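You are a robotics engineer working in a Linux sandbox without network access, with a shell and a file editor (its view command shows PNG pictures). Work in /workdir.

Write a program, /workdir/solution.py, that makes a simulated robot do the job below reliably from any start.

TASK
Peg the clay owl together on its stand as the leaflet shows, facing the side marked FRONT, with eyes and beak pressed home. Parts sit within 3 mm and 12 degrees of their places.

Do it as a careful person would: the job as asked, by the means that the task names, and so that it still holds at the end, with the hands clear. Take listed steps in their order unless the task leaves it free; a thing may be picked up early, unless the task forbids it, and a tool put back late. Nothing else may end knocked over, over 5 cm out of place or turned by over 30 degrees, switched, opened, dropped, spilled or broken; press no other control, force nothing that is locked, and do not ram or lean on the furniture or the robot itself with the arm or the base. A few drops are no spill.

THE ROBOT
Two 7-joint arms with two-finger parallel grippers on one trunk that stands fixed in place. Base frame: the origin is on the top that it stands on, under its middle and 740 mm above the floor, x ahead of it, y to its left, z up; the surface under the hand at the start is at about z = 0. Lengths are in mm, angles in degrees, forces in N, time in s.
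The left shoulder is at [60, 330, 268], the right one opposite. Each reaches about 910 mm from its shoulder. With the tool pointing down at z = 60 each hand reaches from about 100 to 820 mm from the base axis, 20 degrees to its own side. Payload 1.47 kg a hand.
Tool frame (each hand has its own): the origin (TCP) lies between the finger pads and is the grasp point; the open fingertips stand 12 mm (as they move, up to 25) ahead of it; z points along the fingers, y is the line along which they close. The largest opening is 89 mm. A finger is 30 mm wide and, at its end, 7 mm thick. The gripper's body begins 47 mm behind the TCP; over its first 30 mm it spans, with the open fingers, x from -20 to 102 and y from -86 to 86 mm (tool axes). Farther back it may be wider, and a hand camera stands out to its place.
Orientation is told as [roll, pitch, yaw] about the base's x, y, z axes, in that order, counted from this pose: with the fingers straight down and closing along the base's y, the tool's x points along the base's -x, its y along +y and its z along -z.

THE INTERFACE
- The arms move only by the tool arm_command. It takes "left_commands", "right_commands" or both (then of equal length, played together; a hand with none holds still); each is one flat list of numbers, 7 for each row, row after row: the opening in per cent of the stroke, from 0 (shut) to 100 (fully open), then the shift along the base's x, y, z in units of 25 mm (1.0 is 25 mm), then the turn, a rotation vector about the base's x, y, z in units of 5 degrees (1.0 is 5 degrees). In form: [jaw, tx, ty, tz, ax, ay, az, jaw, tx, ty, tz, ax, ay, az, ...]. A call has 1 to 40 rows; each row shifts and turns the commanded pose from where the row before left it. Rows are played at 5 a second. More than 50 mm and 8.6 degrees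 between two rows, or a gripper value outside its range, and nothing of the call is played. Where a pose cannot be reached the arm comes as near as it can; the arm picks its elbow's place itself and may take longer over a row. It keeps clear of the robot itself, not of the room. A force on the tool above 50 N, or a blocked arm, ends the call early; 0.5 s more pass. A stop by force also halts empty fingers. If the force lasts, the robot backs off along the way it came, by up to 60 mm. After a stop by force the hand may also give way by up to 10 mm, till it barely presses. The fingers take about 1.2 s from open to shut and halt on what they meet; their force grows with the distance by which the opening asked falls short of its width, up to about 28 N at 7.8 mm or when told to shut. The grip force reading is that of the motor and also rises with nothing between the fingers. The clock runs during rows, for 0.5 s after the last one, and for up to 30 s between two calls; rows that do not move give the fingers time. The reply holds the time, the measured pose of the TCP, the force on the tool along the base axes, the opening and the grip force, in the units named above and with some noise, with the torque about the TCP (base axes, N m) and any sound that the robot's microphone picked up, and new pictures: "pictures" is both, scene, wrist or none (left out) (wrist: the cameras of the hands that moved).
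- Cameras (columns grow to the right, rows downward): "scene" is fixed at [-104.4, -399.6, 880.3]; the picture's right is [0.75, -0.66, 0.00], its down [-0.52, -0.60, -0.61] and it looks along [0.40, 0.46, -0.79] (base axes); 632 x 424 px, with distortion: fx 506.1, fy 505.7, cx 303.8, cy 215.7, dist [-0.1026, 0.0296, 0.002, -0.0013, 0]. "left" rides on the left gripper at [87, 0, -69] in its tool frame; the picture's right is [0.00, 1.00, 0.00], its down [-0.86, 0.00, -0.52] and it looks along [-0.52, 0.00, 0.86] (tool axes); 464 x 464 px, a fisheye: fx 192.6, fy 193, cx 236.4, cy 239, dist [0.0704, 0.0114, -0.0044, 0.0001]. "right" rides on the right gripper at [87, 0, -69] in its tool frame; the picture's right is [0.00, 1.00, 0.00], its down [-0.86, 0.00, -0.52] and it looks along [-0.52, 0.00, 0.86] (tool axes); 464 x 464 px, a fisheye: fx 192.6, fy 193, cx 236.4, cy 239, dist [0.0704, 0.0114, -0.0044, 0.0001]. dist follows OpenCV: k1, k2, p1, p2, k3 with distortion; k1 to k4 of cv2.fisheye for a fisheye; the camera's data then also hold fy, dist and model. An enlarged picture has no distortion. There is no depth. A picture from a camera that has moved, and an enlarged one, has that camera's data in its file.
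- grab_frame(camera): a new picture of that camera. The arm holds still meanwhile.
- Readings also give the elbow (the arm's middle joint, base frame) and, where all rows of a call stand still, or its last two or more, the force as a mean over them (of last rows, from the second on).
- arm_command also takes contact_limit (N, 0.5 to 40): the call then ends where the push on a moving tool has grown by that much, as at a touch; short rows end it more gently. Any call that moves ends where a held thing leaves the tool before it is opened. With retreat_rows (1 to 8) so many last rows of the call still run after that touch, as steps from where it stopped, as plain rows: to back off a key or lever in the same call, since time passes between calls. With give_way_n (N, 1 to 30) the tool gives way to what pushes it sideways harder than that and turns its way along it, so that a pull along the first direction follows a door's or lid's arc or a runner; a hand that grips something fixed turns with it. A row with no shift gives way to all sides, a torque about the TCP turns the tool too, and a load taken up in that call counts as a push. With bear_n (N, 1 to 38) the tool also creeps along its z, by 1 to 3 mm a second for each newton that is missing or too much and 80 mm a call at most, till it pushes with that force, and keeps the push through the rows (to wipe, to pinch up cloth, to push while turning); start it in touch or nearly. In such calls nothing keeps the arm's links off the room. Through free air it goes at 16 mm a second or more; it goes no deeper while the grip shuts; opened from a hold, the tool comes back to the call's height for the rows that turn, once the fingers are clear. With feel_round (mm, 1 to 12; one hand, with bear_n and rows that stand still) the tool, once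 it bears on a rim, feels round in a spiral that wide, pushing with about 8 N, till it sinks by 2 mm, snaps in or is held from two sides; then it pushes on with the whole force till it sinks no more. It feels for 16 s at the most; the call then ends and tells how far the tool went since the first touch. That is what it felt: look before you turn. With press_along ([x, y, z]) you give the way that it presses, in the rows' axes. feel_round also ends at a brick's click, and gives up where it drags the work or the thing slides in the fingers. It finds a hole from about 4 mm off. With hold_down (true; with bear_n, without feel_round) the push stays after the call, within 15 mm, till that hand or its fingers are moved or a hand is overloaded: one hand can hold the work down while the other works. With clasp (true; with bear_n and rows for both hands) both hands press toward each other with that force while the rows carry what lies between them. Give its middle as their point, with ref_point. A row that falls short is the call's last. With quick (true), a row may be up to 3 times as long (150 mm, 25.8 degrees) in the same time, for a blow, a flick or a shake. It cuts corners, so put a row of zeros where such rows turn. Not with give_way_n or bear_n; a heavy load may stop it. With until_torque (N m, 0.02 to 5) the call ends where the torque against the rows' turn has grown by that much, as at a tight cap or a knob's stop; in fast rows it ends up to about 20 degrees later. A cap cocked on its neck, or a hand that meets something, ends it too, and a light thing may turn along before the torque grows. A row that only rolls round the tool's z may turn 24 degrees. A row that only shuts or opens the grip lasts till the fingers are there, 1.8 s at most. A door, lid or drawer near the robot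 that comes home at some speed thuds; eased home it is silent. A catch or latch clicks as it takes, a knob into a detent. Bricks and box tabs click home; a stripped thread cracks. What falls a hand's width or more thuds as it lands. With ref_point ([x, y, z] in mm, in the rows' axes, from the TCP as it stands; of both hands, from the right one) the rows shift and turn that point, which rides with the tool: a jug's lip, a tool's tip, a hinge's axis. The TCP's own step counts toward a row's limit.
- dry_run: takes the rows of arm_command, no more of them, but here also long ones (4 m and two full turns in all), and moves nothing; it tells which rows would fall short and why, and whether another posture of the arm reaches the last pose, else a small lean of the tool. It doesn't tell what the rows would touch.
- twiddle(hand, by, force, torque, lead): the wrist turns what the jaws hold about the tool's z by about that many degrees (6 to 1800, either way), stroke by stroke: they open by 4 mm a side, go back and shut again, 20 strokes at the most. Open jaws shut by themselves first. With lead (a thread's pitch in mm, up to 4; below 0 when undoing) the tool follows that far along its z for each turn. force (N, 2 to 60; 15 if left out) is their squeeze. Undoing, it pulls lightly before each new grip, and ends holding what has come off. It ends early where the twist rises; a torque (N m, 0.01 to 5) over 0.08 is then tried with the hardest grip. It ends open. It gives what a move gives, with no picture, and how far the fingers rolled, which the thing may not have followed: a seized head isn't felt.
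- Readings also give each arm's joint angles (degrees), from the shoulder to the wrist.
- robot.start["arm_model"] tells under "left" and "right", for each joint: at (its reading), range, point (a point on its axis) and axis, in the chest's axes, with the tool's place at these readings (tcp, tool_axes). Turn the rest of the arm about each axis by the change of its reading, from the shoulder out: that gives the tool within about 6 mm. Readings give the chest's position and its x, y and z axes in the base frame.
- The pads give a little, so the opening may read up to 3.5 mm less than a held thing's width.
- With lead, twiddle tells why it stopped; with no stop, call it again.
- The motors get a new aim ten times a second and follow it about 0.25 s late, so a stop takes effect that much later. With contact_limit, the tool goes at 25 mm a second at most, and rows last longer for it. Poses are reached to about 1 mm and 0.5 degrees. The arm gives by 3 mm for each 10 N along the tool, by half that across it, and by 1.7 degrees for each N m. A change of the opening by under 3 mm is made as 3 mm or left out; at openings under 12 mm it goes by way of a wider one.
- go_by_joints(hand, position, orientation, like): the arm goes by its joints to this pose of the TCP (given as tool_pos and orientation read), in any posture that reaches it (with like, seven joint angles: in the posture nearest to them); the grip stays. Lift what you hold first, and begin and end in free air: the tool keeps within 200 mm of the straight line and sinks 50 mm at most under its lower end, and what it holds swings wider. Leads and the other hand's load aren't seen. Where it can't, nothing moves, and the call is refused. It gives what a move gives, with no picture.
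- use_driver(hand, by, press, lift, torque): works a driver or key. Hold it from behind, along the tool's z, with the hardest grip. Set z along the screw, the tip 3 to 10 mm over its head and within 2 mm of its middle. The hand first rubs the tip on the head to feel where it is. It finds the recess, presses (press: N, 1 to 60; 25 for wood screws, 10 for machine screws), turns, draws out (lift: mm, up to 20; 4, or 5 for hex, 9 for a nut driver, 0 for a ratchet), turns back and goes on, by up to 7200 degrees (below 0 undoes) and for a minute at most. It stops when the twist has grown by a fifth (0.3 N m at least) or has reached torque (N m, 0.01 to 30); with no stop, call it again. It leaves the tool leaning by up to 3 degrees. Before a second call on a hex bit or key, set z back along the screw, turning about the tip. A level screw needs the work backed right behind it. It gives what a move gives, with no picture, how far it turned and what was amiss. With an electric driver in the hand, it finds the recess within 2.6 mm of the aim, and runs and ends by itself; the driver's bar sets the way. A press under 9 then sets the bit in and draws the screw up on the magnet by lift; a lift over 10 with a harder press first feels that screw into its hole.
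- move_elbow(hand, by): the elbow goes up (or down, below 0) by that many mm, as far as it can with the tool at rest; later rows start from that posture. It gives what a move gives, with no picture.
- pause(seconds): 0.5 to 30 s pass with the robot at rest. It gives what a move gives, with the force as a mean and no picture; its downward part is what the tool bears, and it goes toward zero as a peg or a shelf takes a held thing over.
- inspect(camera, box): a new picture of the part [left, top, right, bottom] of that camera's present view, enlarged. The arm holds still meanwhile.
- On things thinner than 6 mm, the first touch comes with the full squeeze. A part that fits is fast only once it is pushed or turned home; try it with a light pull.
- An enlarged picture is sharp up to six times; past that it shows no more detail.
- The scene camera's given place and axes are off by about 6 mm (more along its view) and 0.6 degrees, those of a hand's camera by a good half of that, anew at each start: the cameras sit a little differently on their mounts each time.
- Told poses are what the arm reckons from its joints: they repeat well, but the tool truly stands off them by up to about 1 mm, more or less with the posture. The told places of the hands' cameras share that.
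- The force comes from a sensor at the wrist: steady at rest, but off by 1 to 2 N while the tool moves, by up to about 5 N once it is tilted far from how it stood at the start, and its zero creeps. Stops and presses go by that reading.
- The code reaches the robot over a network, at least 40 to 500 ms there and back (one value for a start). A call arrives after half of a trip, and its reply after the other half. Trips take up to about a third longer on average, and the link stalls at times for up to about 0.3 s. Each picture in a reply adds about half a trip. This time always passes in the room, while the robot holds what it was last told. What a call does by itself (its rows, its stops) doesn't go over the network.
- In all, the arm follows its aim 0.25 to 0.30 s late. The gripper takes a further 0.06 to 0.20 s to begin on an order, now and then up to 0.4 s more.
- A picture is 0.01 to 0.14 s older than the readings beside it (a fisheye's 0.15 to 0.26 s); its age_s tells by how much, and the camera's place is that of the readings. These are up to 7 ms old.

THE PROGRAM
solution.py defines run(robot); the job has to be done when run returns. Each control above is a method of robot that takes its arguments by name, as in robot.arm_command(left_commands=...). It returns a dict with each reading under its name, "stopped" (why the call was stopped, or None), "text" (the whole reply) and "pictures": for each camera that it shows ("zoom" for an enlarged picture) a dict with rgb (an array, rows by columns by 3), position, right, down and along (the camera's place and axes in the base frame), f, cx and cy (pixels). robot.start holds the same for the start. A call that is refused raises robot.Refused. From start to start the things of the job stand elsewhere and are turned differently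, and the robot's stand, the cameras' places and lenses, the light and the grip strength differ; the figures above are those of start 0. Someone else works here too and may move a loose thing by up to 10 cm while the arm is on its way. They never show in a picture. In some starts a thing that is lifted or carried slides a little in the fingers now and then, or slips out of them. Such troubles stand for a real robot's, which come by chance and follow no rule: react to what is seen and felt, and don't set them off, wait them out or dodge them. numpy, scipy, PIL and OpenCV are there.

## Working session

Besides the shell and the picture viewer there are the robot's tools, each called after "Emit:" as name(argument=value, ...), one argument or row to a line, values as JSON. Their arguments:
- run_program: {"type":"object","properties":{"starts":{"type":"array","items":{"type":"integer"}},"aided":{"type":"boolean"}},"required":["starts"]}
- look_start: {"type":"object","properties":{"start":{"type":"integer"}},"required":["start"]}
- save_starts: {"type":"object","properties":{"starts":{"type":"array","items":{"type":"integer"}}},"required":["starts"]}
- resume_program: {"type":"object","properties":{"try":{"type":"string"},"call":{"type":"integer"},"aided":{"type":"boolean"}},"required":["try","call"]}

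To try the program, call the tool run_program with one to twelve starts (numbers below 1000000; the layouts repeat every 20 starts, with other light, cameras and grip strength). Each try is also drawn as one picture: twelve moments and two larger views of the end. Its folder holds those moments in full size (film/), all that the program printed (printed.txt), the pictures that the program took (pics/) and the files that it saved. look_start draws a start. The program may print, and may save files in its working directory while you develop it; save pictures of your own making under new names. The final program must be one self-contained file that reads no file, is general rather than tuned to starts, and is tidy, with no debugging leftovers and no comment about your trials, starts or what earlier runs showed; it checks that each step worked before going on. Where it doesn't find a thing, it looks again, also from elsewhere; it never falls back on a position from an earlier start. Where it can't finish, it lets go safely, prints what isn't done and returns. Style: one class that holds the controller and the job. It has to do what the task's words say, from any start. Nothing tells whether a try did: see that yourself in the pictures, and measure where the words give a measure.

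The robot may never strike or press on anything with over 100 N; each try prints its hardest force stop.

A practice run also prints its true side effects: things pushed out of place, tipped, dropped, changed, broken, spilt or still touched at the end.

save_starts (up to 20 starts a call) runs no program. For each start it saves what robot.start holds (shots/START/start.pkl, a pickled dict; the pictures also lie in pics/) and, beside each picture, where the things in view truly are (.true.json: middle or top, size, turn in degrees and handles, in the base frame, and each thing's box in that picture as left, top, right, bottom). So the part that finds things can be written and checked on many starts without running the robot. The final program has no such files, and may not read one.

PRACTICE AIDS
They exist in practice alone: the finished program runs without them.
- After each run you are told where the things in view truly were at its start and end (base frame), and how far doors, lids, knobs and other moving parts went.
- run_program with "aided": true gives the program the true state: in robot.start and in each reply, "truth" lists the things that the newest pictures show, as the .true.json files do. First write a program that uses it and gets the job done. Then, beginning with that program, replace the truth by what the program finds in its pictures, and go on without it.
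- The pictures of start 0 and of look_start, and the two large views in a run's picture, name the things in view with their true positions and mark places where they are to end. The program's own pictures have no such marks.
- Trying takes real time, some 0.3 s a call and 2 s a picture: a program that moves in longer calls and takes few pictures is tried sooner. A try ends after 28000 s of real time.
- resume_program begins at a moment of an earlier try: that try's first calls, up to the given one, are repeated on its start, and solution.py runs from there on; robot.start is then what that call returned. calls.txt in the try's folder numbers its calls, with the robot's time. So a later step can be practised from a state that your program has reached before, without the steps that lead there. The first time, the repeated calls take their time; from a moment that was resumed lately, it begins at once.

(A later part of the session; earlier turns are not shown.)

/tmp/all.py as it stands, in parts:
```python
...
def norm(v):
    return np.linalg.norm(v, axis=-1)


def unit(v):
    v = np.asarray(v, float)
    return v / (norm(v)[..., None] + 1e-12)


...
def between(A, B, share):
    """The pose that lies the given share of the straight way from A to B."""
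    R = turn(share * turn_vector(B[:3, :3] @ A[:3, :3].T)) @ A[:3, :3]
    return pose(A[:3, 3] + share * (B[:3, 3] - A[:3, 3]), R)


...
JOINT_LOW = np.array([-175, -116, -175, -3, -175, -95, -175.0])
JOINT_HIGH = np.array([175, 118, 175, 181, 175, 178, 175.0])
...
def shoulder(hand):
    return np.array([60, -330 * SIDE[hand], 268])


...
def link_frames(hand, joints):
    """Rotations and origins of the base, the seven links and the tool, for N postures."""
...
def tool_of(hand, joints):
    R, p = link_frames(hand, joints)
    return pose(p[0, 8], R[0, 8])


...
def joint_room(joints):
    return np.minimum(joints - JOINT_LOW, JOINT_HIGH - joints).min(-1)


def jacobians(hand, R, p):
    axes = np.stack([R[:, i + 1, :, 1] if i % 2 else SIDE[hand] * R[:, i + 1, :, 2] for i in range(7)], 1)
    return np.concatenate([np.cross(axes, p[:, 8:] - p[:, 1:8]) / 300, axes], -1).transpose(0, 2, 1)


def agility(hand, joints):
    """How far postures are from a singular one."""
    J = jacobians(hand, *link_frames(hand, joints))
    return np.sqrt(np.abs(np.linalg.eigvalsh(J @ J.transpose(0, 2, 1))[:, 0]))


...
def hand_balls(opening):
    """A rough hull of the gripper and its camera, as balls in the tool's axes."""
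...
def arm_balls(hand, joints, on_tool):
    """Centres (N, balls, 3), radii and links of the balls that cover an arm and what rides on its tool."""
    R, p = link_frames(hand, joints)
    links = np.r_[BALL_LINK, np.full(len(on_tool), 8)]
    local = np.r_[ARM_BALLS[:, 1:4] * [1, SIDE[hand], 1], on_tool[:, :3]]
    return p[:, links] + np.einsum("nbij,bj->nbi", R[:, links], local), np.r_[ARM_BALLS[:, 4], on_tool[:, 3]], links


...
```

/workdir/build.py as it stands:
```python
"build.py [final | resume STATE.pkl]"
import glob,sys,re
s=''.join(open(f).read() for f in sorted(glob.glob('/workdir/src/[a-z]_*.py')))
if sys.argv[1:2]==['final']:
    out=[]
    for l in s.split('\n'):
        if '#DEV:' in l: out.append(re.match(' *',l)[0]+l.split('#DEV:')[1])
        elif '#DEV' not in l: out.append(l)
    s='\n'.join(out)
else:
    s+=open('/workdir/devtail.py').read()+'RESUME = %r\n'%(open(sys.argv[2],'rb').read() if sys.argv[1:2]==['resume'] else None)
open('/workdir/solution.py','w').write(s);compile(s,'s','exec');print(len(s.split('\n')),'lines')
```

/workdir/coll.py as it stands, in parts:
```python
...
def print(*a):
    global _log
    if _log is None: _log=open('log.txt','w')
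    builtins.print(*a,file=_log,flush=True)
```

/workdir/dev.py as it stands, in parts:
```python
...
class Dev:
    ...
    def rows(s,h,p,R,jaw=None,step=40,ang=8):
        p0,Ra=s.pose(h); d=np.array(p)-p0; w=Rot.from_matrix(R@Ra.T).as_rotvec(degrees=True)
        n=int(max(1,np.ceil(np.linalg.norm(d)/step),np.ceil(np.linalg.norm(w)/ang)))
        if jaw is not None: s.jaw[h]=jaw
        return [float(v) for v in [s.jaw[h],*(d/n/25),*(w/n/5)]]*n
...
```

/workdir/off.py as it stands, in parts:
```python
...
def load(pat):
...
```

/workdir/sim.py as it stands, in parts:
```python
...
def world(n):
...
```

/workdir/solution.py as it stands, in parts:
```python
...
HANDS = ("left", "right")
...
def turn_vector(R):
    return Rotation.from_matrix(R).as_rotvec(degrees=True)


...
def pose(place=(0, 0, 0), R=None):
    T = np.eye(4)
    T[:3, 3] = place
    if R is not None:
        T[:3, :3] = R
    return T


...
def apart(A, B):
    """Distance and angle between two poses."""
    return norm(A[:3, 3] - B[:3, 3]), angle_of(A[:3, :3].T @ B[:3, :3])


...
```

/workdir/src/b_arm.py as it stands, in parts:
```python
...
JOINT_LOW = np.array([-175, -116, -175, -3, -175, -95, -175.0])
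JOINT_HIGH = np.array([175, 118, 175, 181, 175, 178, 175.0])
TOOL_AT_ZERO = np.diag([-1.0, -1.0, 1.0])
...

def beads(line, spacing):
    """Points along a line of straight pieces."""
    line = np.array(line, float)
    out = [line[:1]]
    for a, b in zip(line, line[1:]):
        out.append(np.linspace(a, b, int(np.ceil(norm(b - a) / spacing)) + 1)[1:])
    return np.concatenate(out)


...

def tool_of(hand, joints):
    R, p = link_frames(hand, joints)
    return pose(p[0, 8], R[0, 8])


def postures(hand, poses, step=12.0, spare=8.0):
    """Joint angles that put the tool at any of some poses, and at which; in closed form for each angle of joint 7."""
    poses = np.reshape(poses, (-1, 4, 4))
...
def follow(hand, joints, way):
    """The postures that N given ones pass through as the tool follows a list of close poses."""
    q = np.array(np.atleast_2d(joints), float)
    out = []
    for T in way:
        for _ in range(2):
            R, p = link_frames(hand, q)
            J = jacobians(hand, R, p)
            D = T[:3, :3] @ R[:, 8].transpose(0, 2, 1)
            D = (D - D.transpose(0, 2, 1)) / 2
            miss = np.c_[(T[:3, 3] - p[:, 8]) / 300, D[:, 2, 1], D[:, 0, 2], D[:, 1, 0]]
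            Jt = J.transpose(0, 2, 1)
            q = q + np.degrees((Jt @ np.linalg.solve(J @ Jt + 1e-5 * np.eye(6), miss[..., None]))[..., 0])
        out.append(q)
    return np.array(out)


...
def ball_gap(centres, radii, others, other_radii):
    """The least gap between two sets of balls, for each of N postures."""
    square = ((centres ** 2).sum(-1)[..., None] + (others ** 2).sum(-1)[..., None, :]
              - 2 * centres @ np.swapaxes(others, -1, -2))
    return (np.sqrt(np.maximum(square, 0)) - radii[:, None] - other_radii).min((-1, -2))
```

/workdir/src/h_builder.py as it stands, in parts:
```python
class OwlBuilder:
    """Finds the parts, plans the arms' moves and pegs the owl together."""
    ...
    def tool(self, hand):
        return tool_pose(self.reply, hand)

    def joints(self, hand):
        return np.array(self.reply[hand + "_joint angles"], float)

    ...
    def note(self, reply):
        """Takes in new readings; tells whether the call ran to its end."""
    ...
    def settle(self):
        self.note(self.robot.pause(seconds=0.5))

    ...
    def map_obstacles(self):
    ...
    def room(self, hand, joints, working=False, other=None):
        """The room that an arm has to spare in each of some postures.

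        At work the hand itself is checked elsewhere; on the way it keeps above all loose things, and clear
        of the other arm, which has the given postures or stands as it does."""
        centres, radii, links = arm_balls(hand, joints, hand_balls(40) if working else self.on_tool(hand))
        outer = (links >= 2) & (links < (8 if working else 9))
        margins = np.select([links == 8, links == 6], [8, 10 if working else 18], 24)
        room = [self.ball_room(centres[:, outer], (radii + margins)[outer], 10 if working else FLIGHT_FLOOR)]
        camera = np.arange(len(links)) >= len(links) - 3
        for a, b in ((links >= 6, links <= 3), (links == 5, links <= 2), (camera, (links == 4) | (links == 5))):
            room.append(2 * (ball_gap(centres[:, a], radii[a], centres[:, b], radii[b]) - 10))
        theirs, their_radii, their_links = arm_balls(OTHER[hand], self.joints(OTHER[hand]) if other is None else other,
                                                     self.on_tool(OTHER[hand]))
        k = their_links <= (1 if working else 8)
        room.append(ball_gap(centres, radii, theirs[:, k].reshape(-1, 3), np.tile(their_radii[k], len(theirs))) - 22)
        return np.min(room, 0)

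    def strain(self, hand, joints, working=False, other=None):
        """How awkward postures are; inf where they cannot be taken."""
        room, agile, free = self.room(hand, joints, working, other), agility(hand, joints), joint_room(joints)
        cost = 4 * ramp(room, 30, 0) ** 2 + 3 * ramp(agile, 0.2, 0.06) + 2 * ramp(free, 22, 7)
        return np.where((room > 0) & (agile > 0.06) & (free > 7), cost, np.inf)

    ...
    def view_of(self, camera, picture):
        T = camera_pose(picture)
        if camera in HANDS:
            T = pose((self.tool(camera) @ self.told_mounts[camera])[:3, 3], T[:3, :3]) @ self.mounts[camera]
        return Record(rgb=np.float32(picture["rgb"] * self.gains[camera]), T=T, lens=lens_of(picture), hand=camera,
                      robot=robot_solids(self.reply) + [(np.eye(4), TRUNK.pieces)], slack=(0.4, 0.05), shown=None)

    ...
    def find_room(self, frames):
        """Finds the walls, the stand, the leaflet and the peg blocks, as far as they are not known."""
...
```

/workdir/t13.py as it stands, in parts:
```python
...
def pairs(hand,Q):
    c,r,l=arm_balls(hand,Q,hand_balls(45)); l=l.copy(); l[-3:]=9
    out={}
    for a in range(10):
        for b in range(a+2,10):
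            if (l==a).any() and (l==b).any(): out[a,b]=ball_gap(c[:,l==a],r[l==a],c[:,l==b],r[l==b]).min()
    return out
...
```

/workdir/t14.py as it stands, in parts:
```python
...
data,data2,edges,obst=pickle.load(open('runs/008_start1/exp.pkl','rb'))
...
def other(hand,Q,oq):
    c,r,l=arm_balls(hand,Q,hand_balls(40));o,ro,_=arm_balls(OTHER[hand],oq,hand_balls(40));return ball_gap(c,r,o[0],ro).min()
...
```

```bash
cd /workdir && cat > t15.py <<'E'
from t14 import *
import re
F=pickle.load(open('/tmp/F.pkl','rb'))
S=[];XX=[];tame=[];E=[];R=[]
for i,(d,f) in enumerate(zip(data,F)):
    h,a,q=d[:3]
    sg=min(v for k,v in f.items() if isinstance(k,tuple) or k=='other')
    t=f['elbz']>400 and f['room']>18 and -50<q[5]<135 and sg>40 and tool_of(h,q)[2,2]<.4
    if d[4] is None:
        if t: print('tame refused',i)
        continue
    e=d[4]-q
    J=jacobians(h,*link_frames(h,q))[0];n=np.linalg.svd(J)[2][-1]
    el=lambda q:link_frames(h,q)[1][0,4]
    de=el(q+n)-el(q)
    if de[2]<0: n,de=-n,-de
    if t:
        R.append((e@n,de[2],f['elbz'],n@(a-q),np.abs(e).max(),norm(el(d[4])-el(q)),d[6],np.abs(d[4]-a).max(),i))
R=np.array(R);print(len(R),np.percentile(R[:,4],[50,75,90,95,99,100]),np.percentile(R[:,5],[50,75,90,95,99,100]))
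print(np.corrcoef(R[:,:4].T))
for r in R[np.argsort(-R[:,5])][:25]: print(r,data[int(r[-1])][2].round())
print(R[:40])
A=np.c_[R[:,7],np.ones(len(R))];c=np.linalg.lstsq(A,R[:,6],rcond=None)[0];print(c,np.sort(R[:,6]-A@c)[[0,1,2,-10,-5,-4,-3,-2,-1]])
E
python3 t15.py 2>&1
```

```text
tame refused 90
tame refused 555
226 [  1.56   2.9    5.42   7.89  33.47 181.32] [  2.33   4.75   9.45  16.15 143.8  282.75]
[[ 1.    0.29 -0.12  0.2 ]
 [ 0.29  1.   -0.7   0.  ]
 [-0.12 -0.7   1.   -0.02]
 [ 0.2   0.   -0.02  1.  ]]
[ 39.67   1.95 466.99   4.88  75.63 282.75   2.3   62.2  690.  ] [-79.  44. -71. 125. -39. 124. -32.]
[-29.64   0.64 423.85 -14.21 181.32 258.31   3.8  145.3  860.  ] [ 13. -68. -13. 119. -24.  93.  -6.]
[ 59.29   1.98 429.28  13.32  36.27 149.64   1.9   46.6  300.  ] [ 59. -61.  63.  94.  -4.  78. 105.]
[ 37.03   2.3  400.18 -28.    23.77 126.3    2.2   54.9  337.  ] [  19.  -71.  -46.  145.   90.    0. -149.]
[ 34.23   0.33 547.24  22.55  23.77  59.41   1.9   48.2  653.  ] [  8. -30.  20. 162. -71. 124. -78.]
[-39.62   0.06 519.04  -0.79  25.06  57.19   1.8   37.6  782.  ] [ 32. -43.  -3. 162.  -2. -33. -23.]
[ 16.29   1.46 520.89  -0.32   9.4   44.5    1.8   31.2  845.  ] [   8.   36. -119.  109.  -57.  123.  -35.]
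[  7.54   2.   491.24  -6.85   4.58  24.31   1.8   42.   887.  ] [-79. -45.  65. 126.  52.  96. -45.]
[  7.68   0.68 493.11  15.83   5.33  21.85   2.4   34.1  517.  ] [ 67. -51.  16. 161.  67. -49. -47.]
[  6.64   0.83 491.96   5.03   4.81  19.74   1.7   40.5  216.  ] [ -36.  -50.   25.  142. -116.   21.  110.]
[  6.2    2.17 431.42  -3.37   3.62  18.19   2.7   46.   767.  ] [ 67. -62. -59. 125. -45.  63.  35.]
[ -8.36   0.51 548.93 -10.35   5.6   16.2    2.    24.8  745.  ] [  39.   27. -145.  158.  -60.  120.   74.]
[  8.63   1.43 454.51  11.5    5.2   16.     1.3   17.7  297.  ] [ 37. -52.  81.  65. -24. 127. 137.]
[  6.06   1.17 523.71 -44.     3.96  15.76   1.6   33.1  693.  ] [117. -37. -45. 109.  27. 135.  16.]
[  8.03   1.38 466.2   31.49   5.19  15.63   1.7   40.2  299.  ] [ 28. -51.  69.  71.  12.  89. 143.]
[ -5.78   0.42 504.    -1.79   4.07  15.48   1.1    7.1  518.  ] [ 75. -48.  10. 159.  71. -49. -52.]
[  4.8    1.75 452.3    2.26   2.78  15.46   1.7   28.5  265.  ] [ -4. -59. -39. 156. -37. 109.  39.]
[ -3.97   2.06 469.2   10.17   2.66  13.03   1.5   31.9  303.  ] [ 42. -46.  94. 121. -20.  72. 150.]
[  6.16   0.57 541.52  40.02   4.51  12.38   1.6   30.8  882.  ] [-46. -31.  32. 125.  93. 119. -73.]
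[  3.75   2.7  438.4   32.33   2.26  12.08   1.5   28.3  193.  ] [ -34.   58. -111.  158. -123.   37.   97.]
[  4.53   1.06 542.38  -9.05   2.34  11.46   2.5   34.1  849.  ] [ 38. -24. -71. 112. -17.  83.  15.]
[ -3.25   0.58 556.65  -7.47   2.03   9.54   2.7   46.5  199.  ] [-11.  11. -98. 144. -77.  36.  65.]
[  5.37   0.61 527.39  67.7    3.91   9.5    2.8   47.7  541.  ] [  19.   24.  -68.   75. -128.    6.   85.]
[  3.91   0.95 538.7   -2.32   2.42   9.41   1.4   22.5  766.  ] [ 41. -29. -56. 103. -49.  95.  80.]
[ -5.21   0.37 486.52 -17.17   3.54   9.15   1.7   36.8  685.  ] [-130.   33.  -25.  114.  -70.  105.  -30.]
[[  2.67   0.28 555.6    9.53   1.87   4.78   1.3   15.4    0.  ]
 [  5.66   0.09 563.31  29.76   4.13   4.92   1.8   38.1    1.  ]
 [  1.92   0.19 525.04  13.08   1.54   1.96   1.5   29.5    4.  ]
 [  4.48   0.1  563.26  34.93   3.13   3.62   1.6   33.8    5.  ]
 [ -7.66   0.   562.12  -8.68   5.46   1.59   2.5   38.6    8.  ]
 [  0.76   0.01 556.31  -5.68   0.66   1.35   2.1   16.     9.  ]
 [ -3.4    0.01 564.14 -32.86   2.44   1.33   2.8   56.3   10.  ]
 [ -1.65   0.02 565.45  19.04   1.28   1.2    1.7   35.9   11.  ]
 [ -2.12   0.4  502.47  43.     1.57   2.3    2.1   51.1   12.  ]
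 [  6.74   0.03 563.44  48.06   4.4    6.66   2.7   47.3   13.  ]
 [ -4.17   0.07 564.31  -5.37   2.85   3.57   2.2   23.4   14.  ]
 [ -1.7    0.01 565.52 -12.09   1.27   2.81   1.4   26.2   15.  ]
 [ -8.79   0.01 564.99 -13.27   5.81   3.51   1.5   29.9   16.  ]
 [  3.95   0.02 558.77   7.49   2.64   2.85   1.4   24.6   18.  ]
 [ -7.18   0.12 538.68 -36.47   5.39   3.55   2.5   40.5   22.  ]
 [ -0.12   0.34 530.95   1.73   0.95   3.86   1.5   31.2   31.  ]
 [  2.95   0.8  523.   -17.12   2.25   4.19   2.2   50.    33.  ]
 [ -1.03   0.11 494.75 -15.81   0.97   3.54   1.9   29.8   37.  ]
 [  1.17   1.05 471.83   4.87   0.91   1.61   1.5   22.3   54.  ]
 [  0.14   0.13 561.41  16.14   0.28   0.96   1.7   36.8   59.  ]
 [  4.14   1.1  494.69  15.84   2.66   9.06   1.9   40.7   61.  ]
 [  5.23   0.58 530.92   1.79   3.56   8.55   1.4   24.6   62.  ]
 [  3.6    0.08 562.74  22.43   2.76   3.84   2.3   27.7   63.  ]
 [  0.14   0.06 564.04 -21.95   0.26   1.03   2.1   17.8   64.  ]
 [  0.6    0.04 564.02   0.21   0.53   0.99   1.3   16.4   68.  ]
 [  0.23   0.02 554.13 -17.04   0.41   0.57   1.4   19.3   69.  ]
 [  7.9    0.01 557.99   7.08   5.64   1.82   1.5   20.6   71.  ]
 [  1.83   0.25 553.23  22.57   1.45   3.08   1.8   42.5   72.  ]
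 [  0.91   0.06 564.64 -10.89   0.7    1.07   1.4   24.9   73.  ]
 [  0.56   0.24 556.01   1.78   0.58   1.39   2.4   35.    76.  ]
 [ -0.89   0.03 548.24 -14.18   0.68   1.75   2.5   38.8   78.  ]
 [ -1.94   0.2  560.99  15.54   1.48   2.31   1.7   37.8   83.  ]
 [  1.83   0.3  550.97  35.2    1.68   3.55   1.7   38.8   84.  ]
 [  1.63   0.61 521.52   5.5    1.04   2.24   1.2   13.3   85.  ]
 [ -5.55   0.   561.22  -1.82   4.02   0.32   2.4   32.4   87.  ]
 [ -2.33   0.4  553.6   23.5    1.28   4.41   1.5   21.3   88.  ]
 [ -1.97   1.21 450.73 -20.4    1.52   3.67   2.    46.    89.  ]
 [  3.8    1.33 514.34  12.96   2.4    7.91   1.8   33.8   92.  ]
 [  3.51   0.39 535.75  -6.75   2.11   6.66   2.2   25.8   93.  ]
 [  0.62   1.64 438.41 -21.2    0.75   1.11   1.7   38.1   96.  ]]
[0.02 1.2 ] [-0.49 -0.4  -0.36  0.61  0.64  0.64  0.71  0.71  0.74]
```

```bash
cd /workdir && cat > t15.py <<'E'
from t14 import *
import re
F=pickle.load(open('/tmp/F.pkl','rb'))
def null(h,q):
    J=jacobians(h,*link_frames(h,q))[0];n=np.linalg.svd(J)[2][-1]
    el=lambda q:link_frames(h,q)[1][0,4]
    de=el(q+n)-el(q)
    return (-n,-de,el(q)) if de[2]<0 else (n,de,el(q))
A=[];s=[]
for d,f in zip(data,F):
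    h,a,q=d[:3]
    if d[4] is None or np.abs(d[4]-q).max()>8 or f['room']<15: continue
    n,de,el=null(h,q);A.append(np.r_[n,n*q,n*(a-q),de[2]]);s.append((d[4]-q)@n)
A=np.array(A);s=np.array(s);c=np.linalg.lstsq(A,s,rcond=None)[0];print(len(s),s.std(),(s-A@c).std(),c.round(3))
R=[]
for d in data2:
    if d[5] or d[6]: continue
    h=d[0];q=d[4][-1];n,de,el=null(h,q);e=d[3]-q
    R.append((e@n,np.abs(e).max(),len(d[4]),de[2],el[2],joint_room(q),agility(h,d[4]).min(),*q))
R=np.array(R);print(np.percentile(R[:,1],[50,75,90,95,99,100]))
for r in R[np.argsort(-R[:,1])][:16]: print(r[:7],r[7:].round())
print()
for r in R[np.argsort(R[:,4])][:12]: print(r[:7],r[7:].round())
E
python3 t15.py 2>&1
```

```text
432 3.6768753235838325 2.597213891391302 [ -0.1    1.95  -0.04 -19.66  -0.64   3.71  -0.16  -0.05  -0.37  -0.03   0.13  -0.07  -0.04  -0.03   0.03  -0.01   0.03  -0.31  -0.    -0.01   0.04  -4.51]
[  0.7    7.27  31.42  42.8   57.53 121.7 ]
[157.92 121.7    2.     0.23 560.81   3.51   0.18] [ 33. -15.  44. 177. 171.  77. 169.]
[121.72  95.36   5.     0.65 424.66   2.88   0.61] [  3. -66.  37. 123.  -5. 175. -34.]
[119.25  78.23   3.     0.18 548.4   16.67   0.39] [ 64. -30.  10. 164. -31. 104. -98.]
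[-85.22  57.57   4.     0.16 512.28   3.77   0.26] [ 95.  25.  -9. 177. 114. -82. -61.]
[-56.98  57.4    6.     0.31 559.16  38.22   0.28] [ 61.  15. 125. 143. -11. 110. 119.]
[ 40.62  55.48  12.     0.55 542.16   3.33   0.19] [-77. -25. -67. 107. -39. 175. -12.]
[-60.86  49.54   2.     2.86 385.58   3.76   0.18] [-41. -72. -59. 177.  96.  33. -44.]
[ 72.79  49.1   11.     0.02 487.16   2.43   0.45] [-31. -53.  -6. 127. -36. 176.  50.]
[ 30.5   48.38  15.     0.48 546.56   2.22   0.18] [-62. -21. -72. 125. -42. 176.   9.]
[  7.86  48.     7.     1.19 545.63  13.36   0.1 ] [-66.  20.  96. 168.  84.  90. -65.]
[-74.25  47.83   6.     0.04 345.43   2.72   0.22] [ 53. -85.   1. 178.  95. -64. -50.]
[ 76.22  46.55   5.     2.13 383.55   3.57   0.26] [  0. -75.  39. 177. -43.  94.  41.]
[ 67.33  46.24   3.     1.36 491.93  41.16   0.53] [134. -49. -38. 138.   8. 135.   0.]
[-59.13  45.38  13.     0.49 420.39  17.11   0.6 ] [-19. -69. -14. 140.   7. 161. -90.]
[-58.    44.72   7.     1.27 402.85  10.51   0.56] [  2. -69. -49. 146.  17. 167. -32.]
[-38.55  44.62   2.     0.07 562.42   3.54   0.11] [ 13.  -6. -56. 177.  56. 112. -93.]

[  0.14   0.21   5.     0.47 199.8    2.71   0.41] [  -2. -113.    9.  165.    9.  101.   18.]
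[  0.17   0.27   3.     0.15 202.19   2.16   0.25] [  -3. -113.   -6.  179.  -56.   66.  -38.]
[ -0.12   0.17   3.     0.37 203.17   3.29   0.3 ] [  14. -113.    4.  175.  -21.   89.    1.]
[  0.1    0.35   4.     0.64 203.19   3.45   0.49] [  20. -113.   11.  155.  -13.   78.  -50.]
[-37.77  27.4    2.     0.09 204.96   3.62   0.38] [  -8. -112.    0.  168.  -14.  102.    4.]
[ -0.94   0.62   3.     0.24 228.97   2.39   0.2 ] [-121. -108.   -9.  179.  143.  123. -129.]
[ 52.03  31.45  10.     3.1  255.02  17.68   0.45] [113. -98.  55. 159.   7. 101. 115.]
[-11.11   6.95   8.     1.55 266.9    3.13   0.11] [  3. -99.  29. 178. -96. 165. -82.]
[ -8.69   6.35   3.     1.11 266.95   2.12   0.22] [-118.  -98.  -40.  179.  164.  144.  -67.]
[  2.59   2.12   7.     2.55 269.89   3.06   0.1 ] [-57. -97. -44. 178. -76. -29. -11.]
[ -0.63   0.66   3.     1.3  270.68   2.1    0.12] [ 25. -99.  22. 179. -92. 159. 101.]
[  0.87   0.49   3.     2.19 280.26   2.62   0.13] [ -61.   96. -142.  178.  -82.  -37.   83.]
```

```bash
cd /workdir && cat > t15.py <<'E'
from t14 import *
import re
TH={(0,8):42,(1,8):42,(2,8):35,(0,9):30,(1,9):30,(2,9):30,(0,6):30,(1,6):28,(2,6):30,(0,5):25,(1,5):20,(2,5):10,(4,8):30,(5,8):30,(4,9):30,(5,9):30,'o':42}
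good={};rows=[]
for d in data2:
    if d[6]: continue
    h=d[0];Q=d[4];p=pairs(h,Q);p['o']=other(h,Q,d[2]);e=np.abs(d[3]-Q[-1]).max();bad=bool(d[5]) or e>4
    m=sorted((round(p[k]-TH[k]),str(k),round(p[k])) for k in TH)
    jr=np.minimum(Q-JOINT_LOW,JOINT_HIGH-Q).min(0)
    if bad: rows.append((m[0][0],m[:3],round(e),bool(d[5]),jr.min().round(),jr.argmin()+1,agility(h,Q).min().round(2),len(Q),Q[-1].round().astype(int).tolist()))
    else:
        for k in TH: good.setdefault(k,[]).append(round(p[k]))
        good.setdefault('jr',[]).append(jr.min().round(1));good.setdefault('ag',[]).append(agility(h,Q).min().round(3))
print(len(rows))
for r in sorted(rows)[-42:]: print(r[1:])
for k,v in good.items(): print(k,sorted(v)[:8])
E
python3 t15.py 2>&1
```

```text
186
([(-24, '(1, 5)', -4), (4, '(1, 6)', 32), (33, '(2, 5)', 43)], 26, False, 3.0, 4, 0.14, 3, [13, -65, -12, 178, 60, -41, -17])
([(-24, '(1, 5)', -4), (5, '(1, 6)', 33), (33, '(2, 5)', 43)], 25, False, 3.0, 4, 0.25, 3, [-13, -65, -20, 178, 62, 57, 14])
([(-24, '(2, 6)', 6), (-13, '(2, 5)', -3), (9, '(1, 6)', 37)], 17, False, 7.0, 4, 0.21, 10, [113, -47, 66, 174, -49, 90, 85])
([(-23, '(2, 5)', -13), (-17, '(1, 5)', 3), (-5, '(2, 6)', 25)], 6, False, 3.0, 4, 0.21, 3, [-14, -58, 25, 178, 148, 27, -120])
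([(-22, '(5, 8)', 8), (-10, '(4, 8)', 20), (44, '(5, 9)', 74)], 8, False, 8.0, 6, 0.2, 15, [72, -32, -43, 138, 76, 170, 50])
([(-21, '(2, 6)', 9), (-5, '(1, 6)', 23), (0, '(2, 5)', 10)], 38, True, 2.0, 4, 0.15, 4, [13, -60, 47, 179, -49, -49, 31])
([(-19, '(1, 6)', 9), (-6, '(1, 5)', 14), (37, '(2, 5)', 47)], 4, True, 2.0, 4, 0.18, 3, [-46, -73, -32, 179, 137, 1, -80])
([(-19, '(1, 8)', 23), (-19, '(2, 8)', 16), (7, '(1, 6)', 35)], 5, False, 3.0, 4, 0.24, 3, [-68, -42, -21, 178, -117, -84, 30])
([(-18, '(1, 5)', 2), (-2, '(0, 5)', 23), (5, '(1, 6)', 33)], 45, False, 4.0, 4, 0.11, 2, [13, -6, -56, 177, 56, 112, -93])
([(-18, '(2, 5)', -8), (-18, '(2, 6)', 12), (4, '(1, 6)', 32)], 122, False, 4.0, 5, 0.18, 2, [33, -15, 44, 177, 171, 77, 169])
([(-16, '(1, 5)', 4), (7, '(1, 6)', 35), (29, '(2, 8)', 64)], 24, False, 2.0, 4, 0.24, 3, [5, -44, -1, 179, 50, 81, -41])
([(-16, '(1, 8)', 26), (34, '(2, 8)', 69), (36, '(1, 6)', 64)], 27, False, 4.0, 2, 0.38, 2, [-8, -112, 0, 168, -14, 102, 4])
([(-16, '(2, 6)', 14), (-2, '(1, 6)', 26), (7, '(2, 5)', 17)], 13, False, 3.0, 4, 0.17, 3, [17, -24, 43, 178, 17, -87, -6])
([(-15, '(1, 8)', 27), (-12, '(2, 6)', 18), (2, '(0, 8)', 44)], 14, False, 3.0, 4, 0.23, 3, [130, -49, 43, 178, -25, 92, 111])
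([(-13, '(2, 6)', 17), (1, '(1, 6)', 29), (7, '(2, 5)', 17)], 27, False, 3.0, 4, 0.2, 2, [27, -82, 42, 178, -15, -61, 1])
([(-12, '(1, 5)', 8), (4, '(1, 6)', 32), (37, '(2, 5)', 47)], 30, False, 2.0, 4, 0.22, 3, [1, -65, -43, 179, 45, 24, 31])
([(-12, '(2, 6)', 18), (1, '(1, 6)', 29), (9, '(2, 5)', 19)], 31, False, 3.0, 4, 0.11, 11, [-60, -49, 42, 178, -52, -17, 27])
([(-11, '(1, 5)', 9), (4, '(1, 6)', 32), (38, '(2, 5)', 48)], 10, False, 2.0, 4, 0.24, 4, [-27, -85, -32, 179, 44, 24, -144])
([(-10, '(1, 5)', 10), (9, '(1, 6)', 37), (40, '(2, 5)', 50)], 24, False, 3.0, 4, 0.16, 2, [-36, -78, -26, 178, 48, -25, -114])
([(-10, '(2, 6)', 20), (6, '(2, 5)', 16), (14, '(1, 6)', 42)], 17, False, 8.0, 4, 0.22, 15, [-21, -55, 53, 173, -63, -80, 73])
([(-9, '(1, 5)', 11), (11, '(1, 6)', 39), (36, 'o', 78)], 28, False, 4.0, 4, 0.23, 11, [-110, -59, -49, 177, 49, 35, 8])
([(-9, 'o', 33), (39, '(5, 8)', 69), (61, '(2, 5)', 71)], 4, False, 10.0, 5, 0.3, 7, [26, -61, 48, 146, 165, 20, -137])
([(-8, '(1, 5)', 12), (5, '(0, 5)', 30), (9, '(1, 6)', 37)], 1, True, 3.0, 4, 0.2, 3, [21, -5, 24, 178, 52, -87, -6])
([(-7, '(2, 6)', 23), (2, '(1, 6)', 30), (14, '(2, 5)', 24)], 39, False, 2.0, 4, 0.11, 10, [19, -33, 37, 179, -25, -19, 17])
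([(-7, '(2, 9)', 23), (9, '(1, 6)', 37), (16, '(1, 8)', 58)], 9, False, 2.0, 4, 0.25, 5, [-13, -89, -19, 179, -100, -87, -61])
([(-6, '(2, 6)', 24), (3, '(1, 6)', 31), (16, '(2, 5)', 26)], 18, False, 3.0, 4, 0.16, 3, [13, -53, 36, 178, -33, -60, 0])
([(-5, '(1, 5)', 15), (13, '(1, 6)', 41), (25, '(0, 5)', 50)], 30, False, 3.0, 4, 0.13, 3, [53, -21, -32, 178, 44, -44, -91])
([(-5, '(2, 6)', 25), (4, '(1, 6)', 32), (16, '(2, 5)', 26)], 36, False, 2.0, 4, 0.18, 9, [21, -46, 36, 179, -34, 10, 47])
([(-5, '(2, 6)', 25), (6, '(1, 6)', 34), (14, '(2, 5)', 24)], 27, False, 3.0, 4, 0.23, 3, [-13, -45, 37, 178, -30, 69, 17])
([(-5, '(2, 6)', 25), (8, '(1, 6)', 36), (14, '(2, 5)', 24)], 47, False, 4.0, 4, 0.26, 5, [0, -75, 39, 177, -43, 94, 41])
([(-4, '(2, 6)', 26), (2, '(1, 6)', 30), (19, '(2, 5)', 29)], 31, False, 2.0, 4, 0.14, 4, [-6, -74, 33, 179, -53, -11, -48])
([(-3, '(1, 5)', 17), (1, '(0, 5)', 26), (8, '(1, 6)', 36)], 8, False, 4.0, 4, 0.11, 3, [80, 27, -100, 177, 136, 113, 124])
([(-3, '(2, 6)', 27), (5, '(1, 6)', 33), (18, '(2, 5)', 28)], 7, False, 3.0, 4, 0.2, 6, [23, -45, 36, 178, -77, 46, 42])
([(-3, '(2, 6)', 27), (5, '(1, 6)', 33), (24, '(2, 5)', 34)], 6, False, 2.0, 4, 0.17, 3, [-17, -87, 30, 179, -61, -57, 19])
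([(-2, '(1, 5)', 18), (16, '(1, 6)', 44), (41, '(2, 5)', 51)], 33, False, 3.0, 4, 0.16, 7, [15, -28, 8, 178, 44, -48, -46])
([(-2, '(2, 6)', 28), (7, '(1, 6)', 35), (19, '(2, 5)', 29)], 32, False, 3.0, 4, 0.18, 3, [39, -48, 35, 178, -43, 12, -1])
([(-2, '(2, 6)', 28), (9, '(1, 6)', 37), (17, '(2, 5)', 27)], 13, False, 4.0, 4, 0.18, 2, [22, -78, 38, 177, -44, -53, 26])
([(-1, '(1, 5)', 19), (12, '(1, 6)', 40), (33, '(0, 5)', 58)], 24, False, 3.0, 4, 0.12, 3, [54, -27, -33, 178, 38, -36, -88])
([(0, '(1, 5)', 20), (12, '(1, 6)', 40), (35, '(2, 6)', 65)], 37, False, 2.0, 4, 0.17, 3, [61, -36, 11, 179, 37, -53, -88])
([(16, '(1, 6)', 44), (22, '(5, 8)', 52), (24, '(1, 5)', 44)], 6, False, 2.0, 4, 0.22, 3, [-118, -98, -40, 179, 164, 144, -67])
([(21, '(1, 6)', 49), (27, '(2, 6)', 57), (38, '(2, 5)', 48)], 4, False, 2.0, 4, 0.18, 6, [-88, -20, 12, 179, -13, -58, -40])
([(22, '(1, 6)', 50), (44, '(2, 5)', 54), (47, '(5, 8)', 77)], 7, False, 3.0, 4, 0.21, 4, [131, 61, -163, 178, -113, 106, 154])
(0, 8) [43, 58, 77, 83, 99, 107, 110, 111]
(1, 8) [8, 14, 18, 23, 25, 27, 38, 41]
(2, 8) [3, 3, 8, 8, 8, 29, 36, 38]
(0, 9) [34, 62, 94, 100, 149, 165, 166, 169]
(1, 9) [7, 7, 54, 65, 96, 96, 96, 101]
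(2, 9) [47, 62, 79, 90, 94, 98, 98, 99]
(0, 6) [34, 35, 37, 43, 44, 48, 50, 60]
(1, 6) [21, 25, 31, 33, 33, 34, 35, 35]
(2, 6) [25, 27, 29, 31, 31, 33, 33, 33]
(0, 5) [42, 44, 45, 51, 54, 61, 70, 73]
(1, 5) [-12, -10, 7, 9, 11, 14, 15, 19]
(2, 5) [-4, 29, 31, 31, 31, 33, 33, 34]
(4, 8) [-11, 4, 4, 9, 21, 26, 36, 50]
(5, 8) [-2, 14, 16, 18, 18, 25, 27, 29]
(4, 9) [43, 44, 63, 69, 82, 86, 88, 100]
(5, 9) [38, 39, 41, 51, 71, 72, 74, 75]
o [0, 0, 1, 1, 2, 2, 2, 2]
jr [2.0, 2.0, 2.0, 2.1, 2.1, 2.1, 2.1, 2.1]
ag [0.052, 0.061, 0.07, 0.071, 0.073, 0.075, 0.075, 0.079]
```

```bash
cd /workdir
python3 - <<'E'
import re
p='/workdir/src/b_arm.py';s=open(p).read()
s=s.replace("JOINT_HIGH = np.array([175, 118, 175, 181, 175, 178, 175.0])","JOINT_HIGH = np.array([175, 118, 175, 175, 175, 178, 175.0])")
s=s.replace("D = T[:3, :3] @ R[:, 8]","D = T[..., :3, :3] @ R[:, 8]").replace("(T[:3, 3] - p[:, 8]) / 300","(T[..., :3, 3] - p[:, 8]) / 300")
s=s.replace('''def tool_of(hand, joints):
    R, p = link_frames(hand, joints)
    return pose(p[0, 8], R[0, 8])
''','''def tool_of(hand, joints):
    """The tool's pose for each of an array of postures."""
    R, p = link_frames(hand, np.reshape(joints, (-1, 7)))
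    T = np.tile(np.eye(4), (len(R), 1, 1))
    T[:, :3, :3], T[:, :3, 3] = R[:, 8], p[:, 8]
    return T.reshape(np.shape(joints)[:-1] + (4, 4))
''')
open(p,'w').write(s)
p='/workdir/src/h_builder.py';s=open(p).read()
s=s.replace('''        camera = np.arange(len(links)) >= len(links) - 3
        for a, b in ((links >= 6, links <= 3), (links == 5, links <= 2), (camera, (links == 4) | (links == 5))):
            room.append(2 * (ball_gap(centres[:, a], radii[a], centres[:, b], radii[b]) - 10))
''','''        for link, (first, last), gap in SELF_GAPS:
            a, b = links == link, (first <= links) & (links <= last)
            room.append(2 * (ball_gap(centres[:, a], radii[a], centres[:, b], radii[b]) - gap))
''').replace("len(theirs))) - 22)","len(theirs))) - 42)")
open(p,'w').write(s)
p='/workdir/src/b_arm.py';s=open(p).read()
s=s.replace('''

def beads(''','''SELF_GAPS = [(8, (0, 2), 42), (8, (3, 5), 30), (6, (0, 2), 30), (5, (0, 2), 22)]  # closer, the arm swerves of itself


def beads(''',1)
open(p,'w').write(s)
E
python3 build.py && cat >> solution.py <<'E'
def run(robot):
    b=OwlBuilder(robot); b.find_room([b.view_of(c,p) for c,p in robot.start['pictures'].items()]); b.map_obstacles()
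    rng=np.random.default_rng(5); data=[]; data2=[]; t0=time.time()
    while time.time()-t0<500:
        hand=HANDS[rng.integers(2)]; now=b.joints(hand)
        for _ in range(300):
            q=np.clip(now+rng.uniform(-80,80,7)*rng.uniform(.4,1)-now*[.2,.2,.2,0,.2,0,.2],JOINT_LOW+10,JOINT_HIGH-8)
            if b.strain(hand,q[None])[0]==np.inf: continue
            W=tool_of(hand,np.linspace(now,q,41)); big=rng.choice([1,1,.5])
            n=int(40*max(max(apart(A,B)[0]/45,apart(A,B)[1]/8) for A,B in zip(W,W[1:]))/big)+1
            if n>40: continue
            W=tool_of(hand,np.linspace(now,q,n+1)); Q=follow(hand,now,W[1:])[:,0]
            if b.strain(hand,Q[2:]).max(initial=0)<np.inf and n>3 and W[-1,2,3]<600: break
        else: continue
        W[0]=b.tool(hand)
        rows=[[100,*(B[:3,3]-A[:3,3])/25,*turn_vector(B[:3,:3]@A[:3,:3].T)/5] for A,B in zip(W,W[1:])];c0=b.reply['clock']
        r=robot.arm_command(**{hand+'_commands':np.ravel(rows).tolist()}); b.note(r); q1=b.joints(hand);T1=b.tool(hand); b.settle()
        data.append((hand,now,W,q1,b.joints(hand),T1,b.tool(hand),r['stopped'],r['clock']-c0,[k for k in r if 'reach' in k]))
        now=b.joints(hand)
        if rng.random()<.4 and b.room(hand,now)[0]>10:
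            by=rng.choice([300,30,10,-5,-15]) if hand=='left' else rng.choice([300,30,10]);c0=b.reply['clock']
            try:
                r=robot.move_elbow(hand=hand,by=float(by)); b.note(r); b.settle()
                data2.append((hand,now,by,b.joints(hand),r['clock']-c0,[l for l in r['text'].split('\n') if not l.startswith(('left_','right_','chest','clock'))]))
            except robot.Refused as e: data2.append((hand,now,by,None,0,str(e)))
    pickle.dump((data,data2),open('exp.pkl','wb'));print(len(data),len(data2))
E
```

```text
1962 lines
```

Emit:
run_program(
  starts=[1],
  aided=true,
)

```text
start 1: the program ran to its end; ended at 1048 s after 514 calls; force stops 0; side effects: pressed on wallx+ with the arm or base; picture: runs/009_start1/film.png
truly, at the start (base frame, mm): owl body middle [398.0, 326.0, 33.0], turned -21.0 degrees; owl head middle [288.0, 205.0, 20.0], turned -102.0 degrees; ear tuft middle [437.0, 120.0, 6.0], turned 174.0 degrees; owl foot middle [470.0, 54.0, 8.0], turned -116.0 degrees; owl wing middle [498.0, 135.0, 6.0], turned 109.0 degrees; ear tuft middle [150.0, 13.0, 6.0], turned -8.0 degrees; owl foot middle [244.0, -2.0, 8.0], turned 114.0 degrees; owl wing middle [102.0, 33.0, 6.0], turned -80.0 degrees; owl tail middle [215.0, -181.0, 6.0], turned -37.0 degrees; owl eye middle [308.0, -246.0, 21.0], turned -88.0 degrees; owl eye middle [447.0, -431.0, 11.0], turned -73.0 degrees; owl beak middle [355.0, -244.0, 26.0], turned -88.0 degrees; tall peg block middle [423.0, 200.0, 27.0], turned -90.0 degrees; low peg block middle [329.0, -220.0, 11.0], turned -88.0 degrees; owl leaflet middle [629.0, 0.0, 133.0], turned -90.0 degrees
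truly, at the end (base frame, mm): owl body middle [398.0, 326.0, 33.0], turned -21.0 degrees; owl head middle [288.0, 205.0, 20.0], turned -102.0 degrees; ear tuft middle [437.0, 120.0, 6.0], turned 174.0 degrees; owl foot middle [470.0, 54.0, 8.0], turned -116.0 degrees; owl wing middle [498.0, 135.0, 6.0], turned 109.0 degrees; ear tuft middle [150.0, 13.0, 6.0], turned -8.0 degrees; owl foot middle [244.0, -2.0, 8.0], turned 114.0 degrees; owl wing middle [102.0, 33.0, 6.0], turned -80.0 degrees; owl tail middle [215.0, -181.0, 6.0], turned -37.0 degrees; owl eye middle [308.0, -246.0, 21.0], turned -88.0 degrees; owl eye middle [447.0, -431.0, 11.0], turned -73.0 degrees; owl beak middle [355.0, -244.0, 26.0], turned -88.0 degrees; tall peg block middle [423.0, 200.0, 27.0], turned -90.0 degrees; owl leaflet middle [629.0, 0.0, 133.0], turned -90.0 degrees
181 76
```

```bash
cd /workdir && cat > t15.py <<'E'
from t13 import *
data,data2=pickle.load(open('runs/009_start1/exp.pkl','rb'))
def sub(W,k): return [between(A,B,(i+1)/k) for A,B in zip(W,W[1:]) for i in range(k)]
R=[]
b=world(1);b.map_obstacles()
for i,(h,a,W,q1,q2,T1,T2,st,t,keys) in enumerate(data):
    es=[np.abs(follow(h,a,sub(W,k))[-1,0]-q2).max() for k in(1,2,4,8)]
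    Q=follow(h,a,W[1:])[:,0]
    c,r,l=arm_balls(h,Q,hand_balls(89));fw=(750-c[:,l>=2,0]-r[l>=2]).min();rw=(c[:,l>=2,1]+600-r[l>=2]).min()
    R.append((*es,len(W)-1,t,np.abs(np.diff(np.r_[[a],Q],axis=0)).max(),agility(h,Q).min(),*apart(T1,W[-1]),*apart(T2,W[-1]),fw,rw,i))
    if st or keys: print(i,st,keys)
R=np.array(R);print(np.percentile(R,[0,50,75,90,95,99,100],axis=0))
for r in R[np.argsort(-R[:,:4].min(1))][:10]: print(r)
for h,a,by,q,t,txt in data2[:40]:
    if q is None: print(txt);continue
    e=link_frames(h,[a,q])[1][:,4];w=link_frames(h,a)[1][0,5];ax=unit(w-shoulder(h));up=unit(Z-ax*ax[2]);sd=np.cross(ax,up)
    sag=np.degrees(np.arctan2((e-shoulder(h))@sd,(e-shoulder(h))@up))
    print(h,by,e[0].round(),(e[1]-e[0]).round(),sag.round(),(q-a).round(),round(t,1),txt)
E
python3 t15.py 2>&1
```

```text
[[  0.18   0.15   0.12   0.15   4.     1.5    1.27   0.06   0.16   0.06   0.07   0.06  37.1   22.41   0.  ]
 [  1.12   1.05   1.02   1.03  11.     3.2    4.28   0.27   0.78   0.3    0.64   0.3  276.43 270.01  90.  ]
 [  1.99   1.91   1.9    1.89  16.     4.3    5.76   0.35   1.03   0.38   0.89   0.37 348.88 789.9  135.  ]
 [  3.53   3.39   3.15   2.99  22.     5.3    7.27   0.42   1.33   0.46   1.19   0.47 495.14 807.27 162.  ]
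 [  5.15   4.1    4.22   4.28  28.     7.     8.24   0.47   1.57   0.51   1.45   0.53 556.93 828.58 171.  ]
 [ 11.21  11.46  11.58  11.63  35.2    8.    15.51   0.52   1.92   0.59   1.82   0.58 591.07 891.27 178.2 ]
 [ 40.31  40.63  40.65  40.62  38.     8.8   26.92   0.54   2.72   0.69   2.49   0.59 624.11 932.96 180.  ]]
[ 40.31  40.63  40.65  40.62  11.     3.1    4.87   0.08   1.26   0.29   1.01   0.26 558.96 540.61 128.  ]
[ 13.28  13.18  13.13  13.11  13.     4.2    3.47   0.34   0.36   0.42   0.36   0.35 177.61 889.59  84.  ]
[ 10.69  11.04  11.19  11.26   6.     2.8    9.74   0.37   1.     0.35   0.89   0.35 419.82 820.09  75.  ]
[  8.02   8.09   8.16   8.2   17.     4.2    3.6    0.47   0.66   0.57   0.16   0.35 313.56  72.53  12.  ]
[  5.24   5.2    5.18   5.17  12.     3.1    3.05   0.33   0.33   0.17   0.33   0.17 307.47 222.28  18.  ]
[  5.18   5.18   5.16   5.16   7.     2.9    4.05   0.23   1.39   0.36   1.3    0.33 260.51 183.33 159.  ]
[  5.15   5.06   5.02   5.    26.     6.     3.29   0.26   0.6    0.44   0.75   0.55 120.39 111.87 124.  ]
[  5.82   5.02   4.52   4.26  10.     2.9    7.42   0.11   1.57   0.21   0.71   0.27 568.61 700.49  48.  ]
[  4.13   4.26   4.35   4.4   28.     7.1    2.63   0.18   1.57   0.18   1.54   0.14 500.07 713.53  47.  ]
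[  3.89   4.1    4.22   4.28  15.     3.8    3.07   0.3    0.46   0.28   0.35   0.21 390.99 143.27 116.  ]
right 30 [ 226. -212.  484.] [ 0. -1.  0.] [-17. -16.] [-0. -0.  1.  0. -0. -0.  0.] 1.6 ['right hand out of reach, approached as far as the arm can: row 1']
left 10 [-166.  379.  456.] [0. 0. 0.] [1. 1.] [0. 0. 0. 0. 0. 0. 0.] 1.1 []
right 300 [ 252. -194.  450.] [ 2. -9.  4.] [-25. -20.] [-3. -2.  6.  0. -3. -2.  2.] 1.3 ['right hand out of reach, approached as far as the arm can: row 1']
right 300 [ 109. -215.  538.] [0. 0. 0.] [-11. -11.] [0. 0. 0. 0. 0. 0. 0.] 1.1 ['right hand out of reach, approached as far as the arm can: row 1']
left 10 [-205.  367.  398.] [  0. -51.   5.] [-27. -17.] [-10.   1.   4.   1.   3.  -9.  -3.] 1.2 []
right 300 [ 216. -491.  464.] [19. 98. 36.] [-75. -49.] [26. 10. -7. -3.  6. 10. 27.] 1.5 ['right hand out of reach, approached as far as the arm can: row 1']
left -5 [-213.  298.  383.] [0. 0. 0.] [115. 115.] [0. 0. 0. 0. 0. 0. 0.] 1.0 []
right 300 [ 134. -453.  529.] [-50.  14.  15.] [33. 21.] [-18.   6.  11.   1.   4.  -9.  -6.] 1.3 ['right hand out of reach, approached as far as the arm can: row 1']
right 30 [ 106. -366.  560.] [0. 0. 0.] [13. 13.] [0. 0. 0. 0. 0. 0. 0.] 1.0 ['right hand out of reach, approached as far as the arm can: row 1']
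right 30 [  78. -133.  490.] [ 23. -10.   5.] [-16.  -9.] [-10.  -2.  12.  -1.  -7.   4.   3.] 1.2 ['right hand out of reach, approached as far as the arm can: row 1']
right 30 [  86. -255.  555.] [0. 0. 0.] [-3. -3.] [0. 0. 0. 0. 0. 0. 0.] 1.0 ['right hand out of reach, approached as far as the arm can: row 1']
left -5 [-61. 422. 524.] [0. 0. 0.] [-31. -31.] [0. 0. 0. 0. 0. 0. 0.] 1.1 []
right 30 [156. -89. 414.] [0. 0. 0.] [-5. -5.] [0. 0. 0. 0. 0. 0. 0.] 1.1 ['right hand out of reach, approached as far as the arm can: row 1']
right 10 [  43. -404.  556.] [0. 0. 0.] [-10. -10.] [0. 0. 0. 0. 0. 0. 0.] 1.1 []
right 10 [ 196. -122.  432.] [ 10. -10.   4.] [-20. -15.] [-4. -1.  6. -0. -1.  1.  3.] 1.1 []
left 10 [-97. 183. 474.] [ 6. -0.  5.] [-43. -41.] [-1.  1.  1. -0.  2.  0. -2.] 1.1 []
left 300 [ 91. 414. 552.] [0. 0. 0.] [9. 9.] [0. 0. 0. 0. 0. 0. 0.] 1.1 ['left hand out of reach, approached as far as the arm can: row 1']
left -5 [-99. 352. 518.] [0. 0. 0.] [-32. -32.] [0. 0. 0. 0. 0. 0. 0.] 1.1 []
right 10 [ 100. -326.  563.] [0. 0. 0.] [2. 2.] [0. 0. 0. 0. 0. 0. 0.] 1.1 []
left -15 [-59. 227. 521.] [  2. -26. -11.] [-27. -33.] [ -4.  -3.  -7.   4. -78.  -2.  70.] 2.2 []
left -5 [276. 383. 466.] [0. 0. 0.] [50. 50.] [0. 0. 0. 0. 0. 0. 0.] 1.1 []
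right 300 [ 128. -193.  524.] [0. 0. 0.] [-4. -4.] [0. 0. 0. 0. 0. 0. 0.] 1.1 ['right hand out of reach, approached as far as the arm can: row 1']
right 300 [ 193. -233.  516.] [  6. -24.   5.] [-14.  -8.] [-11.  -3.  12.   0.  -0.  -2.   5.] 1.2 ['right hand out of reach, approached as far as the arm can: row 1']
left 10 [262. 414. 470.] [-5.  1.  5.] [45. 43.] [-1. -2.  2. -0.  0. -1. -2.] 1.1 []
right 300 [ -20. -407.  544.] [0. 0. 0.] [9. 9.] [0. 0. 0. 0. 0. 0. 0.] 1.0 ['right hand out of reach, approached as far as the arm can: row 1']
left -5 [ 96. 414. 551.] [0. 0. 0.] [-20. -20.] [0. 0. 0. 0. 0. 0. 0.] 1.0 []
left -5 [156. 410. 538.] [0. 0. 0.] [-52. -52.] [0. 0. 0. 0. 0. 0. 0.] 1.1 []
right 300 [ -14. -377.  552.] [0. 0. 0.] [8. 8.] [0. 0. 0. 0. 0. 0. 0.] 1.1 ['right hand out of reach, approached as far as the arm can: row 1']
right 10 [  48. -335.  565.] [0. 0. 0.] [-2. -2.] [0. 0. 0. 0. 0. 0. 0.] 1.0 []
left 10 [188. 357. 535.] [-15.  13.   5.] [19. 13.] [-9. -4. 12.  0. -4. -4.  2.] 1.3 []
left 10 [-128.  362.  497.] [11.  1.  9.] [-39. -36.] [-0.  3. -1.  0. -0.  2.  3.] 1.1 []
left 300 [-139.  339.  489.] [89. 66. 45.] [-36. -11.] [ 35.  21. -44.  -1.  -5.  -2.  29.] 1.7 ['left hand out of reach, approached as far as the arm can: row 1']
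right 30 [ 101. -312.  562.] [-0. -0.  0.] [0. 0.] [ 0. -0.  0.  0.  0.  0.  0.] 1.1 ['right hand out of reach, approached as far as the arm can: row 1']
left -5 [ 98. 552. 463.] [0. 0. 0.] [-33. -33.] [0. 0. 0. 0. 0. 0. 0.] 1.1 []
right 300 [  43. -362.  563.] [0. 0. 0.] [10. 10.] [0. 0. 0. 0. 0. 0. 0.] 1.0 ['right hand out of reach, approached as far as the arm can: row 1']
left 300 [115. 528. 483.] [ 56. -85.  37.] [-33. -10.] [ 36.  16. -43.   0.   5.   1.  25.] 1.7 ['left hand out of reach, approached as far as the arm can: row 1']
left -15 [133. 356. 555.] [ -2.  58. -11.] [ -4. -16.] [-32. -11.  36.  -1.   0.  -3. -13.] 1.6 []
right 10 [ 190. -238.  519.] [0. 0. 0.] [-8. -8.] [0. 0. 0. 0. 0. 0. 0.] 1.1 []
right 30 [  77. -196.  533.] [0. 0. 0.] [4. 4.] [0. 0. 0. 0. 0. 0. 0.] 1.0 ['right hand out of reach, approached as far as the arm can: row 1']
left 10 [-124.  518.  408.] [-1. -6.  7.] [-57. -55.] [-1.  2. -1. -1. -7. -0.  6.] 1.2 []
```

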